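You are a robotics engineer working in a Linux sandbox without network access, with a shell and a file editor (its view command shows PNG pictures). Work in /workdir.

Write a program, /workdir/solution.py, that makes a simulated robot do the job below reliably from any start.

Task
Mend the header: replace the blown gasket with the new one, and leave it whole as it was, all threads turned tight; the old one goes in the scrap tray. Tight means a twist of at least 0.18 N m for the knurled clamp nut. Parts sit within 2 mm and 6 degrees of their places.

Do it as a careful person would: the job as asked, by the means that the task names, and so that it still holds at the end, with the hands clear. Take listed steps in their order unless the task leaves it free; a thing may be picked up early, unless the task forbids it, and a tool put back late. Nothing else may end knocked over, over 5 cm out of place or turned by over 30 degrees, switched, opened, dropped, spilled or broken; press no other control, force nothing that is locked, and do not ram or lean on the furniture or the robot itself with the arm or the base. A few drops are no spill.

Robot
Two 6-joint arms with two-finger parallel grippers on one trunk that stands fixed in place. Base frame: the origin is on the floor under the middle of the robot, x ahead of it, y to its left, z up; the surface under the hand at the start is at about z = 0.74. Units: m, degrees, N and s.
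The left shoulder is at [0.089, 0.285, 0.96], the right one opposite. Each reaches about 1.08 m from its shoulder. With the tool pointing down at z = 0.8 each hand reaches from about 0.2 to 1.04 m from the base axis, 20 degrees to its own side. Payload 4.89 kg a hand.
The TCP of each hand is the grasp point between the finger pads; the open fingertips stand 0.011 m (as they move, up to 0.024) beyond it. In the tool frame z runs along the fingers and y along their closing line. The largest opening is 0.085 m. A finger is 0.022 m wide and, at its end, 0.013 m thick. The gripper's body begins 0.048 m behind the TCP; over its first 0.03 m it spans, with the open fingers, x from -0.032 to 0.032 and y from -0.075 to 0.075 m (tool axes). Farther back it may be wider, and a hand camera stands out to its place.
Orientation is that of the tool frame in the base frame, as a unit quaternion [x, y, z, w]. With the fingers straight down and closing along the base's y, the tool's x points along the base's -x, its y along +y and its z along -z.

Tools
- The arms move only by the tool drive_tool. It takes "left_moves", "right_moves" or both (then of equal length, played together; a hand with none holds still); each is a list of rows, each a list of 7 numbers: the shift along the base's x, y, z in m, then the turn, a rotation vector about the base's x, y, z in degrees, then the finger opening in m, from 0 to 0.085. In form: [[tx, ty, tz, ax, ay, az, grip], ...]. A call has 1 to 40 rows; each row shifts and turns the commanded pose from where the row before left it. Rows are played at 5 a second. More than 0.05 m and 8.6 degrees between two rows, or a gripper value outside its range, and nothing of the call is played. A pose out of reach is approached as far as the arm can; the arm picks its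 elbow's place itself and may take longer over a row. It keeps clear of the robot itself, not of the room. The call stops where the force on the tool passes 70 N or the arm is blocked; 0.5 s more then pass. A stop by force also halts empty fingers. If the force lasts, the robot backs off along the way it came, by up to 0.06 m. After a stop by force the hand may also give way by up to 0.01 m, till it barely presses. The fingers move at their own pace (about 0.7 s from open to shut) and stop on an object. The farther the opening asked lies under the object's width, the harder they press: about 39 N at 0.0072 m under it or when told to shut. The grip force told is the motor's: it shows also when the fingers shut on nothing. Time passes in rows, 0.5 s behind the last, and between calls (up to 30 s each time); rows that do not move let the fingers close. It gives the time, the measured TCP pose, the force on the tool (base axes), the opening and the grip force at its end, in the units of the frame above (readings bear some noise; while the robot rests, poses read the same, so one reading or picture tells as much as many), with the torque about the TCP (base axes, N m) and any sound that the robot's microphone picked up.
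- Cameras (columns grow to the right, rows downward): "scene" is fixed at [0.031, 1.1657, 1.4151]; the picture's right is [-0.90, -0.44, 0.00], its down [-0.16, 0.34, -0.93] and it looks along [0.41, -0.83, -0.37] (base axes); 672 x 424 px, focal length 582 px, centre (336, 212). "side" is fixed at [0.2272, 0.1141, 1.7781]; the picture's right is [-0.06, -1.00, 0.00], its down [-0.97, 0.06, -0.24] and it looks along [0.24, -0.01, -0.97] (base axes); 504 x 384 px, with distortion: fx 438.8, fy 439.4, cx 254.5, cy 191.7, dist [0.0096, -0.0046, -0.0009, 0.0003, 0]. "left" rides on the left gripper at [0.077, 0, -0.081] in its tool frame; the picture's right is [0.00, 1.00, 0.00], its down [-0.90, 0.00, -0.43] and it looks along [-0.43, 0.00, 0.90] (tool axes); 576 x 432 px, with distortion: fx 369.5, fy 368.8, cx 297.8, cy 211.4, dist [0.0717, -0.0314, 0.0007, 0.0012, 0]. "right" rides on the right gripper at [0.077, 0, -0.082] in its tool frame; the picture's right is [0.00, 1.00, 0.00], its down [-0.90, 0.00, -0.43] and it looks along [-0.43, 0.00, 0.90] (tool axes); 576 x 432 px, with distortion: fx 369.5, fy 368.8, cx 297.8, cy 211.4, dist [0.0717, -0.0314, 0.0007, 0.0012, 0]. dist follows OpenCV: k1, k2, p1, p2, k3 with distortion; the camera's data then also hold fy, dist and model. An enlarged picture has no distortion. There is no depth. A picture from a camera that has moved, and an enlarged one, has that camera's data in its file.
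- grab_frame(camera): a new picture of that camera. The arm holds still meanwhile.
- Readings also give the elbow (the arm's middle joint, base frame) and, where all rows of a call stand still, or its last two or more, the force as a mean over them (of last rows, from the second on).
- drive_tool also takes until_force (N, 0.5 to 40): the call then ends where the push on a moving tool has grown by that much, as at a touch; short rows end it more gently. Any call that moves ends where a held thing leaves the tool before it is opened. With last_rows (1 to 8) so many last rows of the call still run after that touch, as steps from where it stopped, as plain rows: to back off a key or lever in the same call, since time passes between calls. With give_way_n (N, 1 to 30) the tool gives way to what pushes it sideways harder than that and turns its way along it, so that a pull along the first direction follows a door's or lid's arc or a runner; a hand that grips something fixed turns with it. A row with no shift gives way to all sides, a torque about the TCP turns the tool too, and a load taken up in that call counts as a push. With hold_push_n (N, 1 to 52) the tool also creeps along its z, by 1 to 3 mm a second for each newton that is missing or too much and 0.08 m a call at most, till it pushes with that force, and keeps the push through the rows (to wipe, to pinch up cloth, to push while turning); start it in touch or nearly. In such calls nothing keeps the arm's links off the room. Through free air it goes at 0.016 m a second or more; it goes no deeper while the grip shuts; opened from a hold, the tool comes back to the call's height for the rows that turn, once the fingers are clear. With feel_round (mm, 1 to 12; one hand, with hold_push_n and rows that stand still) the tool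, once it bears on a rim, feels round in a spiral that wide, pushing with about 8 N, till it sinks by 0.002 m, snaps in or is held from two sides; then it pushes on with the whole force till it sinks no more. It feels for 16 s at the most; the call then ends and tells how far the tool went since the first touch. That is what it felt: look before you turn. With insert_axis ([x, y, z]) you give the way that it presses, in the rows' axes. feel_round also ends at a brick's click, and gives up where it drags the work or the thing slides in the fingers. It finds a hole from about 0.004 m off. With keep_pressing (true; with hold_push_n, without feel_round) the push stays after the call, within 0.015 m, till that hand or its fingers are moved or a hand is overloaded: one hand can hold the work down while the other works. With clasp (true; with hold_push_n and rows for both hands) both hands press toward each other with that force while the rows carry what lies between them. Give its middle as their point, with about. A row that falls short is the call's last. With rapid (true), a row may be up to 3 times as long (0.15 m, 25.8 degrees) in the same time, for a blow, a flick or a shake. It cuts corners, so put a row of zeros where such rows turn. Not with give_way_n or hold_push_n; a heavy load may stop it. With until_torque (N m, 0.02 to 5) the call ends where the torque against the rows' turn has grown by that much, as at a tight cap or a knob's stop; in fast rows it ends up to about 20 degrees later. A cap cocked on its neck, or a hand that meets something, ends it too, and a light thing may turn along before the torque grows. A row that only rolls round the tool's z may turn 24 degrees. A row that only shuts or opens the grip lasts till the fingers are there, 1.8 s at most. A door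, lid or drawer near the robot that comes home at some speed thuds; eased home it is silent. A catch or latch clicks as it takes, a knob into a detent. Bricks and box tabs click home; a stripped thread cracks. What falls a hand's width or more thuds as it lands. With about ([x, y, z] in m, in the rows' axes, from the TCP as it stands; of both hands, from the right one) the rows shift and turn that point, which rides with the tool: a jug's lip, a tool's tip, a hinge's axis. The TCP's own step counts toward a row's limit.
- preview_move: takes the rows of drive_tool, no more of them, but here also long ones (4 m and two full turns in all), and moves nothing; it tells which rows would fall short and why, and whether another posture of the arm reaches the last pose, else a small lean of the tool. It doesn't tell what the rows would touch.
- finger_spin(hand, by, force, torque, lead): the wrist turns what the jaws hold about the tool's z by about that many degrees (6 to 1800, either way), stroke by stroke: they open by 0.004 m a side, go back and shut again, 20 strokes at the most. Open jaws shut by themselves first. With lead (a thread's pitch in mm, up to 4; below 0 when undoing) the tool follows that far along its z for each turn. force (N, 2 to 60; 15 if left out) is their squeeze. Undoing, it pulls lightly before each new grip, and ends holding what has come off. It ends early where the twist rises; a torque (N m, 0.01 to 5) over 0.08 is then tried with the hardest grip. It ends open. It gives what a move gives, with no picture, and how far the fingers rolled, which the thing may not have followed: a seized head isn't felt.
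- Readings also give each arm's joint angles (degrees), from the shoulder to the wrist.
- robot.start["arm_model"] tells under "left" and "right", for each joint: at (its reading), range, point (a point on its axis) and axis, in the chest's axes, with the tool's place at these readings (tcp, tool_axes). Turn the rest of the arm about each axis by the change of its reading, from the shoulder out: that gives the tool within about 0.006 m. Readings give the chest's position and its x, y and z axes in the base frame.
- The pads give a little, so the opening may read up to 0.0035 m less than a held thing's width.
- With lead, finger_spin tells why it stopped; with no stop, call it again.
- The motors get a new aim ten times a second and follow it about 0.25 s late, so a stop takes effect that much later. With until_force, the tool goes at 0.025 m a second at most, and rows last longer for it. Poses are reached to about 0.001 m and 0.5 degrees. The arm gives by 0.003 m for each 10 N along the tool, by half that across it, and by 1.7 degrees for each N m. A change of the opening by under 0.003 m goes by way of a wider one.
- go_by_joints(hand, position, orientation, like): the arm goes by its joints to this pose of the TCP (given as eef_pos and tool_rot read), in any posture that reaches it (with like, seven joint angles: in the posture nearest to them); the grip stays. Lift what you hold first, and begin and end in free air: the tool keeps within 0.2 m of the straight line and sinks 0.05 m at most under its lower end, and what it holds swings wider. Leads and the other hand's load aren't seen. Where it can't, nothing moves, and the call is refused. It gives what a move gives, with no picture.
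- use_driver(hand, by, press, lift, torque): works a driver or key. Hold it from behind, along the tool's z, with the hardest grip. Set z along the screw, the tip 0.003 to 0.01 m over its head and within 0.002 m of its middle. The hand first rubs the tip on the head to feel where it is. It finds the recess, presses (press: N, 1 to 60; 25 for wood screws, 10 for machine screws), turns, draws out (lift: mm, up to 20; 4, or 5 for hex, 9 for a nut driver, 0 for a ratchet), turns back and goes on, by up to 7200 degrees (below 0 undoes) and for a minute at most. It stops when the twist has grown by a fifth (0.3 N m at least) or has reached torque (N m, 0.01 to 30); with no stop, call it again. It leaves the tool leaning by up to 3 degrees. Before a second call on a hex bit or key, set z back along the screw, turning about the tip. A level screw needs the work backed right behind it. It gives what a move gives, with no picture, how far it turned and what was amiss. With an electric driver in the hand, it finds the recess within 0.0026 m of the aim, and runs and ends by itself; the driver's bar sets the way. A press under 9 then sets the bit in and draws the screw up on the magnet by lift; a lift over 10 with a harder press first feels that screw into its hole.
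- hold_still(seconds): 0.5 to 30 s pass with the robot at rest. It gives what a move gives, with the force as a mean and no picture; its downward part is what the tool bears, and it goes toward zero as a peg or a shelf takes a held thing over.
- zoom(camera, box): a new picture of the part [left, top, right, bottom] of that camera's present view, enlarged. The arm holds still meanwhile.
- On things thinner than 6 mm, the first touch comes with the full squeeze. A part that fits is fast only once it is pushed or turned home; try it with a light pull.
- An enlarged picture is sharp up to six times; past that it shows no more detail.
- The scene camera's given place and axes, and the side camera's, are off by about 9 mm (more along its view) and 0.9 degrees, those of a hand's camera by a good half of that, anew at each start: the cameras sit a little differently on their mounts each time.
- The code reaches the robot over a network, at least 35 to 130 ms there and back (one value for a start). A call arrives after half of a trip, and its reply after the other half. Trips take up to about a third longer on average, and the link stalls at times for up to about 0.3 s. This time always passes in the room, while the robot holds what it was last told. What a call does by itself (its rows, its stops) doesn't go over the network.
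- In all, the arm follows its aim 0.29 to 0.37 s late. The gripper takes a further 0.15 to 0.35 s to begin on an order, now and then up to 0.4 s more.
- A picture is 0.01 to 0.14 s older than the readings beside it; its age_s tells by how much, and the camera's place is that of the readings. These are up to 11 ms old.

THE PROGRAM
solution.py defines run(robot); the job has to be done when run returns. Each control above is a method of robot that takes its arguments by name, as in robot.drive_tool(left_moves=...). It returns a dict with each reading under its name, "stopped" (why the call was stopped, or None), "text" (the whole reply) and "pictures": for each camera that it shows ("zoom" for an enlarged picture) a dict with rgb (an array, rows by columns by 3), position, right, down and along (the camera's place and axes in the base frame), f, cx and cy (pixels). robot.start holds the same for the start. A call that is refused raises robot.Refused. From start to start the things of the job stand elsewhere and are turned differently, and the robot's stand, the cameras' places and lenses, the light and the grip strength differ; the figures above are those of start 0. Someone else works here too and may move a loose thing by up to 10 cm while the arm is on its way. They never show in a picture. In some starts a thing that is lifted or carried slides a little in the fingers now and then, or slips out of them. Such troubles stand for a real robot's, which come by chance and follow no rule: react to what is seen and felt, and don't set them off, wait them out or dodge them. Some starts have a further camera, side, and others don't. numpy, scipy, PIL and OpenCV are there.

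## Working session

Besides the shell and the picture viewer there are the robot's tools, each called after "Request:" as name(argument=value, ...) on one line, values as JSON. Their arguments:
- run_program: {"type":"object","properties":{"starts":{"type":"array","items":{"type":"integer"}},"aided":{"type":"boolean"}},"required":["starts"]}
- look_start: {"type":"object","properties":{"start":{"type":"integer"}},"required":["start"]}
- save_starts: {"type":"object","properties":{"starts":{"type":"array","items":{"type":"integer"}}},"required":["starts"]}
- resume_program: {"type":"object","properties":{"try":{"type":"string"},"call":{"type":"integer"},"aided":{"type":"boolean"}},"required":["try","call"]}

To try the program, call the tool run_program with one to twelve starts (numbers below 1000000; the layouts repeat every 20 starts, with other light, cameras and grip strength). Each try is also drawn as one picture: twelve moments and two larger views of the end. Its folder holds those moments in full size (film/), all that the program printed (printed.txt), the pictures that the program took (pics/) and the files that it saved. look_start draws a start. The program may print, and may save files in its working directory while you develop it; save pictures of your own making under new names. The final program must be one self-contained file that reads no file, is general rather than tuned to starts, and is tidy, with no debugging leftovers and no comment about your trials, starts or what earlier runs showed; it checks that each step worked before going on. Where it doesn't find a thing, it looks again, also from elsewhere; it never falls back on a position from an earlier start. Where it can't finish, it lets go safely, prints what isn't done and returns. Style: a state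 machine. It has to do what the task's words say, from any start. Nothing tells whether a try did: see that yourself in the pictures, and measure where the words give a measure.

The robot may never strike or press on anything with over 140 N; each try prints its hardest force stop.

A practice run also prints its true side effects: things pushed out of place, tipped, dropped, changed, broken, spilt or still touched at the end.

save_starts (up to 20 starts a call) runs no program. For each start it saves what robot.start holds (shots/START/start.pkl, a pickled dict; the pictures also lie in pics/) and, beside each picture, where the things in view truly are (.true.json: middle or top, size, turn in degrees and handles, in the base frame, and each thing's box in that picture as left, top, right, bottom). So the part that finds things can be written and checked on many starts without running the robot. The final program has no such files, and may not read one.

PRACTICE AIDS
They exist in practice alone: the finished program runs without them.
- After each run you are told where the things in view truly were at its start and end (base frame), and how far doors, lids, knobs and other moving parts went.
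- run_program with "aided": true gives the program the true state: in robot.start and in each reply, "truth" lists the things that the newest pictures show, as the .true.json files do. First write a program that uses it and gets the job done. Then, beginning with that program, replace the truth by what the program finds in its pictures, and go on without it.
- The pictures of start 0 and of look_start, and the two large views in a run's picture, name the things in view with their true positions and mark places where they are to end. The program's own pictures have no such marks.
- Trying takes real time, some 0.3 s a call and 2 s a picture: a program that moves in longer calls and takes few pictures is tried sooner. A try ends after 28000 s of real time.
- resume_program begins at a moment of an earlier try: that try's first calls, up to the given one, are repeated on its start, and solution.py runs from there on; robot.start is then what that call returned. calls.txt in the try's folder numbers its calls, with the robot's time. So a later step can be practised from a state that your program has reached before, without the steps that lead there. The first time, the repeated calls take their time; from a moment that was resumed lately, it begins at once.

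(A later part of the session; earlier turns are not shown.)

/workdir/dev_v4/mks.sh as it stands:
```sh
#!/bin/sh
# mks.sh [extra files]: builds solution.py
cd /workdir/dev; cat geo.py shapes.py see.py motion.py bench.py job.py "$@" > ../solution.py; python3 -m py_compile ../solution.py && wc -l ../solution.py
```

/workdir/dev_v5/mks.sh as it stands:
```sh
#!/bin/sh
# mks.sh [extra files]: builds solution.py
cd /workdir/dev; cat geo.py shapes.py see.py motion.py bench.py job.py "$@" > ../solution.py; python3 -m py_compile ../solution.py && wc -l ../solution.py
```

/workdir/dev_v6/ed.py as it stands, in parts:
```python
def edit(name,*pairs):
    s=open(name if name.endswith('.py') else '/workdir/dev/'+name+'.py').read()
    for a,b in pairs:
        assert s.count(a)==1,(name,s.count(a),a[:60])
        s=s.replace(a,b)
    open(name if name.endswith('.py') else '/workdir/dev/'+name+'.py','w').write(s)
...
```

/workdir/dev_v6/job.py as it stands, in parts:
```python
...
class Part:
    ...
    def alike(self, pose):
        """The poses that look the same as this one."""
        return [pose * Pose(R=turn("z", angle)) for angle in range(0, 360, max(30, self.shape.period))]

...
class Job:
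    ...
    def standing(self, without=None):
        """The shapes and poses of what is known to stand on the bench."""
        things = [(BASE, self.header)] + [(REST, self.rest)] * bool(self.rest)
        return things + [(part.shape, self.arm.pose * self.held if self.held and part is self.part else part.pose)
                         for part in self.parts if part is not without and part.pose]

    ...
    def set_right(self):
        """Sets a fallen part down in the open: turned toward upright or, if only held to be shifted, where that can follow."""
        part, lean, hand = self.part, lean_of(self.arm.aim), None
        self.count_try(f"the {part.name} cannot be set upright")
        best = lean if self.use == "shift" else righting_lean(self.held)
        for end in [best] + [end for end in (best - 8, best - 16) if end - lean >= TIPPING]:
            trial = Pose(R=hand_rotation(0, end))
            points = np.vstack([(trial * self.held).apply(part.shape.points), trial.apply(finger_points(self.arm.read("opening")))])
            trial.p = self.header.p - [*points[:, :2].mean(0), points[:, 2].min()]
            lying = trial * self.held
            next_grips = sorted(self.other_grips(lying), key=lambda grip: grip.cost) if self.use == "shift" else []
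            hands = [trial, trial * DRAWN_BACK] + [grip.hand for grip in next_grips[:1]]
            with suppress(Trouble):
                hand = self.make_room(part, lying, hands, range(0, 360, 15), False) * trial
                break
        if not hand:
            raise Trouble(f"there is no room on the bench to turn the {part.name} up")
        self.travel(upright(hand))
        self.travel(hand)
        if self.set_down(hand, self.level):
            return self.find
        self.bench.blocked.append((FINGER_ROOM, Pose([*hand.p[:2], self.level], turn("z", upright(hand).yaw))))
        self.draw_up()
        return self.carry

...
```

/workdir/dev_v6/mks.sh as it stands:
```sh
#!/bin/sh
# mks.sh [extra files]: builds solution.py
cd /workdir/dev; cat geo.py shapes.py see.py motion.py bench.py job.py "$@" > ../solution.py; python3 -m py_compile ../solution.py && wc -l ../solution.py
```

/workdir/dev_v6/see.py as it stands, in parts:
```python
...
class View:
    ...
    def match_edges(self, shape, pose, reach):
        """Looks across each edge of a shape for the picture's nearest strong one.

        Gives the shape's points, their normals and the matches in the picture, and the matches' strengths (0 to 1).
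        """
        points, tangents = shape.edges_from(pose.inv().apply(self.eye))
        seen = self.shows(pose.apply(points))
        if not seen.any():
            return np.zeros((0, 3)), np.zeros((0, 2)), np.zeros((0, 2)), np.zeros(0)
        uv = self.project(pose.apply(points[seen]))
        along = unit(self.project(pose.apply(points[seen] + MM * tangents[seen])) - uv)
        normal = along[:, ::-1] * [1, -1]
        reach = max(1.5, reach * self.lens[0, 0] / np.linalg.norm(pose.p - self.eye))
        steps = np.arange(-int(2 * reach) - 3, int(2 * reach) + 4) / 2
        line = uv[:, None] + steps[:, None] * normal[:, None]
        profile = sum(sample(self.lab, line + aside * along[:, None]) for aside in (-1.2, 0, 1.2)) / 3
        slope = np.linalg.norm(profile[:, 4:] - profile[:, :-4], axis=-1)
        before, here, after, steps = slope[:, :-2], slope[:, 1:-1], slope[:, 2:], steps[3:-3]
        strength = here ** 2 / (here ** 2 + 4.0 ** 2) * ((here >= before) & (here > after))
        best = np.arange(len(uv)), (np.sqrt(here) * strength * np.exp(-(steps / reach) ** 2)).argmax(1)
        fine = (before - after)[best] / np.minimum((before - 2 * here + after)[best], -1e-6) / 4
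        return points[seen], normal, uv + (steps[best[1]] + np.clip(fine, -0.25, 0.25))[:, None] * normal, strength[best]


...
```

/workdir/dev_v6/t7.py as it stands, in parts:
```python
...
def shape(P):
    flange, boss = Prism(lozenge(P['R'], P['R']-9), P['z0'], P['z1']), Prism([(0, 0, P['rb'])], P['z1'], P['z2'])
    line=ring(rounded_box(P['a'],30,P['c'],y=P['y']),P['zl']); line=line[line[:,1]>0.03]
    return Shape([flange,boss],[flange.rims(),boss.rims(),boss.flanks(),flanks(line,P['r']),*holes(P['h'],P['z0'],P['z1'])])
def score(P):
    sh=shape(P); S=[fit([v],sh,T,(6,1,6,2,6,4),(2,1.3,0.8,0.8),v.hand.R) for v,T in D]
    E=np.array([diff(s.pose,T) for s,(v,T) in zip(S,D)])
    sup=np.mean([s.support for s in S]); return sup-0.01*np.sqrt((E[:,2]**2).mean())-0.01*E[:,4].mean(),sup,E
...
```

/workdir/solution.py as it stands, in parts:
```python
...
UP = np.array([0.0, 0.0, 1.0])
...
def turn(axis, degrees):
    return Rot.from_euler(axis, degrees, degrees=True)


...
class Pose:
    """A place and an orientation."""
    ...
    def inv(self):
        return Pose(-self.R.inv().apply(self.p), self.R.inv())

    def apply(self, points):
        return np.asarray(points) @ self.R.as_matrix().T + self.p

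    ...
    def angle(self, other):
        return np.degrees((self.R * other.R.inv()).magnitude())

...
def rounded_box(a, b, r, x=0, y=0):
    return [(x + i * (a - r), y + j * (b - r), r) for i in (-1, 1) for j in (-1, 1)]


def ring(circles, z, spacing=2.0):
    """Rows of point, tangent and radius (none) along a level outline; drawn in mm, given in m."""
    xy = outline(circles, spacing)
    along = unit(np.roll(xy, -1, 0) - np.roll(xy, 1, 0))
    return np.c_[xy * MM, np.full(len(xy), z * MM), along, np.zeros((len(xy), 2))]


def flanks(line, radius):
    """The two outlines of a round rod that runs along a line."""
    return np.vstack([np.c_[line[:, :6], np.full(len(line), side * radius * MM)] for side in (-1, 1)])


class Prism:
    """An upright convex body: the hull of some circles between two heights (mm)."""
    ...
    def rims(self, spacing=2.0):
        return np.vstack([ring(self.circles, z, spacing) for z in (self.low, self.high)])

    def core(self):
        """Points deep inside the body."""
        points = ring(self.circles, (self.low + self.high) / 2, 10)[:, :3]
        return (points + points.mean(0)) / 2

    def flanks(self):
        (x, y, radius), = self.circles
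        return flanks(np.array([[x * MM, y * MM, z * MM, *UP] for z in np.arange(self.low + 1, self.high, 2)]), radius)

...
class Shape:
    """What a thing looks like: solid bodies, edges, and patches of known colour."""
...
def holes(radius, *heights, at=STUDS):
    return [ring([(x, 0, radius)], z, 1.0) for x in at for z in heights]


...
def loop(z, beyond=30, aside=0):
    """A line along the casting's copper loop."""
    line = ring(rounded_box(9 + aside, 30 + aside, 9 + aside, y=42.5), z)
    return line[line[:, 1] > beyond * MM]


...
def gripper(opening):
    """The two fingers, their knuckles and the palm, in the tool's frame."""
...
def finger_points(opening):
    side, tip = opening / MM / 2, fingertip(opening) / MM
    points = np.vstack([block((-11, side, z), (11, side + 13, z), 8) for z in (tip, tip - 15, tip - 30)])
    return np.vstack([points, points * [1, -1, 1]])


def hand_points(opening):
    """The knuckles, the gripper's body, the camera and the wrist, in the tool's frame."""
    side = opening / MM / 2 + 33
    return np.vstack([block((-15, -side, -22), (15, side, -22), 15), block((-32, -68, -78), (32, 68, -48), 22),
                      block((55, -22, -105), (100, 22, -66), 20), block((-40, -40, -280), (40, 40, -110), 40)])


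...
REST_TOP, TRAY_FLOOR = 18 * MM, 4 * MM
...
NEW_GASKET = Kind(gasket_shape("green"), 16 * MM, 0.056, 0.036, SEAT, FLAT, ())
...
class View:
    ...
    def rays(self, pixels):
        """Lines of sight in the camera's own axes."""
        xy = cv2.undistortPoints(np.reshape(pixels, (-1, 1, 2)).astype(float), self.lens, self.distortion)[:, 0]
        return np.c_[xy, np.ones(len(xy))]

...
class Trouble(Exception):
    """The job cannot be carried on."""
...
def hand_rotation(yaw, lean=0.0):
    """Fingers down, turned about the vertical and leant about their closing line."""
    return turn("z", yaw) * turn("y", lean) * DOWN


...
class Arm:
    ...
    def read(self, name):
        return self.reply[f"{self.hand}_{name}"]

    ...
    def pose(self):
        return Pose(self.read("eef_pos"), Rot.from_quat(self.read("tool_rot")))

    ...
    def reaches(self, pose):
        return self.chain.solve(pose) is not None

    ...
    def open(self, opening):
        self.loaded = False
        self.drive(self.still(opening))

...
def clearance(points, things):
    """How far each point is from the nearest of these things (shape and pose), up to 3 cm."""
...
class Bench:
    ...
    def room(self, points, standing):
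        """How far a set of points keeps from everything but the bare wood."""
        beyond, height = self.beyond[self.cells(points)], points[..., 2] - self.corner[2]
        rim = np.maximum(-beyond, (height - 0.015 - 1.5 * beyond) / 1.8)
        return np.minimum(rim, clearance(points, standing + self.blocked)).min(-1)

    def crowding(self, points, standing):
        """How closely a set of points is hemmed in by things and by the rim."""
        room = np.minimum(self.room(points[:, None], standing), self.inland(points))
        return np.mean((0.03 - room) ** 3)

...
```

```bash
cd /workdir/dev; cat ed.py; for f in geo shapes see motion bench job; do awk -v f=$f 'length($0)>120{print f":"NR": "$0}' $f.py; done
```

```text
def edit(name,*pairs):
    s=open(name if name.endswith('.py') else '/workdir/dev/'+name+'.py').read()
    for a,b in pairs:
        assert s.count(a)==1,(name,s.count(a),a[:60])
        s=s.replace(a,b)
    open(name if name.endswith('.py') else '/workdir/dev/'+name+'.py','w').write(s)
def between(name,a,b):
    s=open(name if name.endswith('.py') else '/workdir/dev/'+name+'.py').read(); i=s.index(a); return s[i:s.index(b,i)] if b else s[i:]
shapes:39:     return Shape([flange, boss, tube], [flange.rims(), boss.rims(), boss.flanks(), flanks(loop(18), 3.3), *holes(4.8, 0.2, 8.7)],
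shapes:77:                  [ring(plate.circles, 10, 4), bar.rims(3), *[ring(nut.circles, 91, 1.5) for nut in nuts], *holes(4.5, 91)],
shapes:115: REST = Shape([Prism(rounded_box(46, 31, 1), 0, 8), Prism(rounded_box(24, 12, 1), 8, 17)], [ring(rounded_box(45, 30, 1), 8)])
see:10:            "brass": [(-0.24, -0.05, 0.13, 0.2), (-0.12, -0.16, 0.12, 0.15), (-0.02, -0.28, 0.14, 0.17), (0.14, -0.6, 0.12, 0.28)]}
see:112:         return [cv2.GaussianBlur(cv2.dilate((s * s * xx - 2 * s * c * xy + c * c * yy) ** 2 * weight, np.ones((2, 2))), (3, 3), 0)
see:136:         return points[seen], normal, uv + (steps[best[1]] + np.clip(fine, -0.25, 0.25))[:, None] * normal, strength[best]
see:147:             alike = [a for a, b in cv2.BFMatcher().knnMatch(found[i][1], found[j][1], k=2) if a.distance < 0.7 * b.distance]
see:149:                 pairs.append((views[i], views[j], rays[i][[m.queryIdx for m in alike]], rays[j][[m.trainIdx for m in alike]]))
see:189:             change = np.linalg.solve((J.T * weight) @ J + np.diag(4 / freedom ** 2), (J.T * weight) @ miss - 4 * step / freedom ** 2)
see:214:     for yaw in np.arange(0, shape.period if lying.tilt % 180 < 1 else 360, np.degrees(min(0.3, 2.5 * cell / shape.size))):
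see:221:         for kinds, points, floor in ((ways.tolist(), edges[:, :3], 0), ([name for name, _ in paint], [p for _, p in paint], 0.3)):
see:246:         xy = (points[:, 0] + 1j * points[:, 1]) / (1 - points[:, 2] / distance) * np.exp(1j * spins) / cell + pad * (1 + 1j)
see:262:             found.append((score.max(), facing * Pose([(i - n) * cell, (j - n) * cell, 0], turn("z", np.degrees(spins[k, 0]))) * side))
motion:142:         """Rows of a straight move, in which the wrist turns the way that stays within its range; none if out of reach."""
motion:158:         return bool(rows) and "short" not in self.robot.preview_move(**{f"{self.hand}_moves": np.array(rows + down).tolist()})["text"]
bench:15:     """A map of the bare wood round the header; all else, but for the gap to the robot, counts as rising steeply from its rim."""
bench:38:         return tuple(np.moveaxis(np.clip(np.round((points - self.corner) / self.CELL).astype(int), 0, 2 * self.HALF), -1, 0)[:2])
job:13: # A pose of the hand, how dear it is, and its use: to "work" with the part, to "turn" it up, to "shift" it, or only to "look".
job:156:             yield (way for pose in places if view.painted(part.shape, pose) > 0.25 for way in self.all_ways(view, part, pose))
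job:174:         """Poses that fit the picture's patches of the part's colour, in any orientation and on top of other things too."""
job:200:         found = [fit(views, part.shape, seen.pose, (4, 4, 4, 8, 8, 8)) for seen in sorted(found, key=lambda seen: -seen.support)[:6]]
job:237:                 if part.kind is NEW_GASKET and abs(part.pose.p[2] - self.level - REST_TOP) < 0.005 and part.pose.tilt < 4:
job:274:         """Of some poses of the hand: the cheapest that is in reach, has room round it, is upright and needs the least turn."""
job:276:         standing, solid, tips, body = self.standing(self.part), gripper(opening), finger_points(opening), hand_points(opening)
job:288:             cost += CRAMPED * any(min(clearance(at.apply(tips), in_the_way).min(), clearance(corners, [(solid, at)]).min()) < 0
job:328:         return held.tilt > 112 and abs(held.R.apply(UP)[1]) < 0.2 and any(self.arm.reaches(same * held.inv()) for same in self.part.alike(over))
job:331:         """The best pose of the hand for gripping the part, or else for looking at it; one that has failed before comes last."""
job:353:             return tried, there < min(0, here) - 0.002, sum(self.bench.crowding(points + way * step, standing) for step in (0.02, 0.035, 0.05))
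job:363:         """How to shift and turn a part and some poses of the hand, given round the header's foot, to where all have room.
job:375:             if np.hypot(*spot.p[:2]) < 0.27 or any(spot.apart(other) < 0.035 and spot.angle(other) < 20 for other in refused):
job:403:         """Lowers the held part to this pose of the hand and lets go of it; false if something holds it up over the floor."""
job:465:         stands = ((0.17, 0, 0), (0.11, 0, -25), (0.12, 0, 18), (0.11, -60, 0), (0.1, 45, 0), (0.12, 90, -25), (0.1, 90, 0))
job:565:         for place, yaw, lean in product(part.pose.apply([part.shape.middle, *part.shape.core[::3]]), range(0, 360, 45), (0, 15, -15)):
job:603:         """The old gasket may cling to the casting; rubbing its holes along the studs strips it off, and then it shows on the seat."""
job:611:             bare = seat[view.behind([(BASE, self.header), (part.shape, part.pose), (self.old.shape, part.pose.raised(-0.003))]).shows(seat)]
job:623:         """Sets a fallen part down in the open: turned toward upright or, if only held to be shifted, where that can follow."""
job:629:             points = np.vstack([(trial * self.held).apply(part.shape.points), trial.apply(finger_points(self.arm.read("opening")))])
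```

```bash
cd /workdir/dev; cp ../solution.py /tmp/before.py; python3 - <<'E'
from ed import *
edit('shapes',
('''    return Shape([flange, boss, tube], [flange.rims(), boss.rims(), boss.flanks(), flanks(loop(18), 3.3), *holes(4.8, 0.2, 8.7)],
''','''    return Shape([flange, boss, tube],
                 [flange.rims(), boss.rims(), boss.flanks(), flanks(loop(18), 3.3), *holes(4.8, 0.2, 8.7)],
'''),
('''bar.rims(3), *[ring(nut.circles, 91, 1.5) for nut in nuts], *holes(4.5, 91)],''','''bar.rims(3),
                  *[ring(nut.circles, 91, 1.5) for nut in nuts], *holes(4.5, 91)],'''),
('''Prism(rounded_box(24, 12, 1), 8, 17)], [ring(''','''Prism(rounded_box(24, 12, 1), 8, 17)],
             [ring('''))
edit('see',
('''(-0.12, -0.16, 0.12, 0.15), (-0.02''','''(-0.12, -0.16, 0.12, 0.15),
                     (-0.02'''),
('''** 2 * weight, np.ones((2, 2))), (3, 3), 0)
                for c, s in ways]''','''** 2 * weight, np.ones((2, 2))),
                                 (3, 3), 0) for c, s in ways]'''),
('''        return points[seen], normal, uv + (steps[best[1]] + np.clip(fine, -0.25, 0.25))[:, None] * normal, strength[best]''',
'''        return (points[seen], normal, uv + (steps[best[1]] + np.clip(fine, -0.25, 0.25))[:, None] * normal,
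                strength[best])'''),
('''k=2) if a.distance < 0.7 * b.distance]''','''k=2)
                     if a.distance < 0.7 * b.distance]'''),
('''pairs.append((views[i], views[j], rays[i]''','''pairs.append((views[i], views[j],
                              rays[i]'''),
('''np.diag(4 / freedom ** 2), (J.T''','''np.diag(4 / freedom ** 2),
                                     (J.T'''),
('''else 360, np.degrees(min(0.3''','''else 360,
                         np.degrees(min(0.3'''),
('''edges[:, :3], 0), ([name for''','''edges[:, :3], 0),
                                     ([name for'''),
('''        xy = (points[:, 0] + 1j * points[:, 1]) / (1 - points[:, 2] / distance) * np.exp(1j * spins) / cell + pad * (1 + 1j)''',
'''        xy = ((points[:, 0] + 1j * points[:, 1]) / (1 - points[:, 2] / distance) * np.exp(1j * spins) / cell
              + pad * (1 + 1j))'''),
('''            found.append((score.max(), facing''','''            found.append((score.max(),
                          facing'''))
edit('motion',
('''"""Rows of a straight move, in which the wrist turns the way that stays within its range; none if out of reach."""''',
'''"""Rows of a straight move, the wrist turning the way that stays within its range; none if out of reach."""'''),
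('''self.robot.preview_move(**{f"{self.hand}_moves": np.array(rows + down).tolist()})["text"]''','''self.robot.preview_move(
            **{f"{self.hand}_moves": np.array(rows + down).tolist()})["text"]'''))
edit('bench',
('''"""A map of the bare wood round the header; all else, but for the gap to the robot, counts as rising steeply from its rim."""''',
'''"""A map of the bare wood round the header.

    All else, but for the gap to the robot, counts as rising steeply from its rim.
    """'''),
('''.astype(int), 0, 2 * self.HALF), -1, 0)[:2])''','''.astype(int), 0, 2 * self.HALF),
                                 -1, 0)[:2])'''))
edit('job',
('''# A pose of the hand, how dear it is, and its use: to "work" with the part, to "turn" it up, to "shift" it, or only to "look".''',
'''# A pose of the hand, how dear it is, and its use: to "work" with the part, "turn" it up, "shift" it, or only "look".'''),
('''pose) > 0.25 for way in self.all_ways''','''pose) > 0.25
                   for way in self.all_ways'''),
('''"""Poses that fit the picture's patches of the part's colour, in any orientation and on top of other things too."""''',
'''"""Poses that fit the picture's patches of the part's colour, in any orientation and on other things too."""'''),
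('''(4, 4, 4, 8, 8, 8)) for seen in sorted''','''(4, 4, 4, 8, 8, 8))
                 for seen in sorted'''),
('''                if part.kind is NEW_GASKET and abs(part.pose.p[2] - self.level - REST_TOP) < 0.005 and part.pose.tilt < 4:''',
'''                if (part.kind is NEW_GASKET and abs(part.pose.p[2] - self.level - REST_TOP) < 0.005
                        and part.pose.tilt < 4):'''),
('''"""Of some poses of the hand: the cheapest that is in reach, has room round it, is upright and needs the least turn."""''',
'''"""Of some poses of the hand: the cheapest that is in reach, has room, is upright and needs the least turn."""'''),
('''        standing, solid, tips, body = self.standing(self.part), gripper(opening), finger_points(opening), hand_points(opening)
''','''        standing, solid = self.standing(self.part), gripper(opening)
        tips, body = finger_points(opening), hand_points(opening)
'''),
('''in_the_way).min(), clearance(corners''','''in_the_way).min(),
                                      clearance(corners'''),
('''        return held.tilt > 112 and abs(held.R.apply(UP)[1]) < 0.2 and any(self.arm.reaches(same * held.inv()) for same in self.part.alike(over))''',
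'''        return (held.tilt > 112 and abs(held.R.apply(UP)[1]) < 0.2
                and any(self.arm.reaches(same * held.inv()) for same in self.part.alike(over)))'''),
('''"""The best pose of the hand for gripping the part, or else for looking at it; one that has failed before comes last."""''',
'''"""The best pose of the hand to grip the part, or else to look at it; one that has failed comes last."""'''),
('''            return tried, there < min(0, here) - 0.002, sum(self.bench.crowding(points + way * step, standing) for step in (0.02, 0.035, 0.05))''',
'''            return (tried, there < min(0, here) - 0.002,
                    sum(self.bench.crowding(points + way * step, standing) for step in (0.02, 0.035, 0.05)))'''),
('''"""How to shift and turn a part and some poses of the hand, given round the header's foot, to where all have room.''',
'''"""How to shift and turn a part and poses of the hand, given round the header's foot, to where all have room.'''),
('''spot.angle(other) < 20 for other in refused):''','''spot.angle(other) < 20
                                                   for other in refused):'''),
('''"""Lowers the held part to this pose of the hand and lets go of it; false if something holds it up over the floor."""''',
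'''"""Lowers the held part to this pose of the hand and lets go; false if something holds it over the floor."""'''),
('''(0.11, -60, 0), (0.1, 45, 0)''','''(0.11, -60, 0),
                  (0.1, 45, 0)'''),
('''*part.shape.core[::3]]), range(0, 360, 45)''','''*part.shape.core[::3]]),
                                        range(0, 360, 45)'''),
('''"""The old gasket may cling to the casting; rubbing its holes along the studs strips it off, and then it shows on the seat."""''',
'''"""Makes sure that the old gasket shows on the seat; if it clings to the casting, the studs rub it off."""'''),
('''(part.shape, part.pose), (self.old.shape''','''(part.shape, part.pose),
                                     (self.old.shape'''),
('''"""Sets a fallen part down in the open: turned toward upright or, if only held to be shifted, where that can follow."""''',
'''"""Sets a fallen part down in the open: turned toward upright or, if only shifted, where that can follow."""'''),
('''.apply(part.shape.points), trial.apply(finger_points''','''.apply(part.shape.points),
                                trial.apply(finger_points'''),
)
s=open('job.py').read()
a=s.index('            trial = Pose(R=hand_rotation(0, end))'); b=s.index('        if not hand:\n            raise Trouble(f"there is no room on the bench to turn')
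import re
blk=re.sub(r'\btrial\b','leant',s[a:b]); open('job.py','w').write(s[:a]+blk+s[b:])
E
./mks.sh; awk 'length($0)>120{print NR": "length($0)}' ../solution.py; python3 - <<'E'
import ast,difflib
def norm(p):
    t=ast.parse(open(p).read())
    for n in ast.walk(t):
        if isinstance(n,(ast.FunctionDef,ast.ClassDef,ast.Module)) and ast.get_docstring(n): n.body=n.body[1:] or [ast.Pass()]
    return ast.unparse(t).split('\n')
for l in difflib.unified_diff(norm('/tmp/before.py'),norm('/workdir/solution.py'),n=0,lineterm=''): print(l[:170])
E
```

```text
1698 ../solution.py
571: 121
--- 
+++ 
@@ -917 +917,2 @@
-        standing, solid, tips, body = (self.standing(self.part), gripper(opening), finger_points(opening), hand_points(opening))
+        standing, solid = (self.standing(self.part), gripper(opening))
+        tips, body = (finger_points(opening), hand_points(opening))
@@ -1230,4 +1231,4 @@
-            trial = Pose(R=hand_rotation(0, end))
-            points = np.vstack([(trial * self.held).apply(part.shape.points), trial.apply(finger_points(self.arm.read('opening')))])
-            trial.p = self.header.p - [*points[:, :2].mean(0), points[:, 2].min()]
-            lying = trial * self.held
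+            leant = Pose(R=hand_rotation(0, end))
+            points = np.vstack([(leant * self.held).apply(part.shape.points), leant.apply(finger_points(self.arm.read('opening')))])
+            leant.p = self.header.p - [*points[:, :2].mean(0), points[:, 2].min()]
+            lying = leant * self.held
@@ -1235 +1236 @@
-            hands = [trial, trial * DRAWN_BACK] + [grip.hand for grip in next_grips[:1]]
+            hands = [leant, leant * DRAWN_BACK] + [grip.hand for grip in next_grips[:1]]
@@ -1237 +1238 @@
-                hand = self.make_room(part, lying, hands, range(0, 360, 15), False) * trial
+                hand = self.make_room(part, lying, hands, range(0, 360, 15), False) * leant
```

```bash
cd /workdir/dev; sed -n 571p ../solution.py; python3 - <<'E'
from ed import *
edit('see',('''Gives the shape's points, their normals and the matches in the picture, and the matches' strengths (0 to 1).''','''Gives the shape's points, their normals and matches in the picture, and the matches' strengths (0 to 1).'''))
E
awk 'length($0)>120{print FILENAME":"NR": "$0}' geo.py shapes.py see.py motion.py bench.py job.py
```

```text
                          facing * Pose([(i - n) * cell, (j - n) * cell, 0], turn("z", np.degrees(spins[k, 0]))) * side))
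see.py:571:                           facing * Pose([(i - n) * cell, (j - n) * cell, 0], turn("z", np.degrees(spins[k, 0]))) * side))
```

```bash
cd /workdir/dev; python3 - <<'E'
from ed import *
edit('see',('''            found.append((score.max(),
                          facing * Pose([(i - n) * cell, (j - n) * cell, 0], turn("z", np.degrees(spins[k, 0]))) * side))''',
'''            spun = Pose([(i - n) * cell, (j - n) * cell, 0], turn("z", np.degrees(spins[k, 0])))
            found.append((score.max(), facing * spun * side))'''))
E
./mks.sh; awk 'length($0)>120{print NR": "$0}' ../solution.py; tail -5 ../solution.py; md5sum ../solution.py; cp ../solution.py /workdir/final_candidate_1.py.txt
```

```text
1698 ../solution.py
        print(f"Stopped: {trouble}. Not done: {left}.")


def run(robot):
    Job(robot).run()
ebec3ed34936c1092af1880eddd243e4  ../solution.py
```

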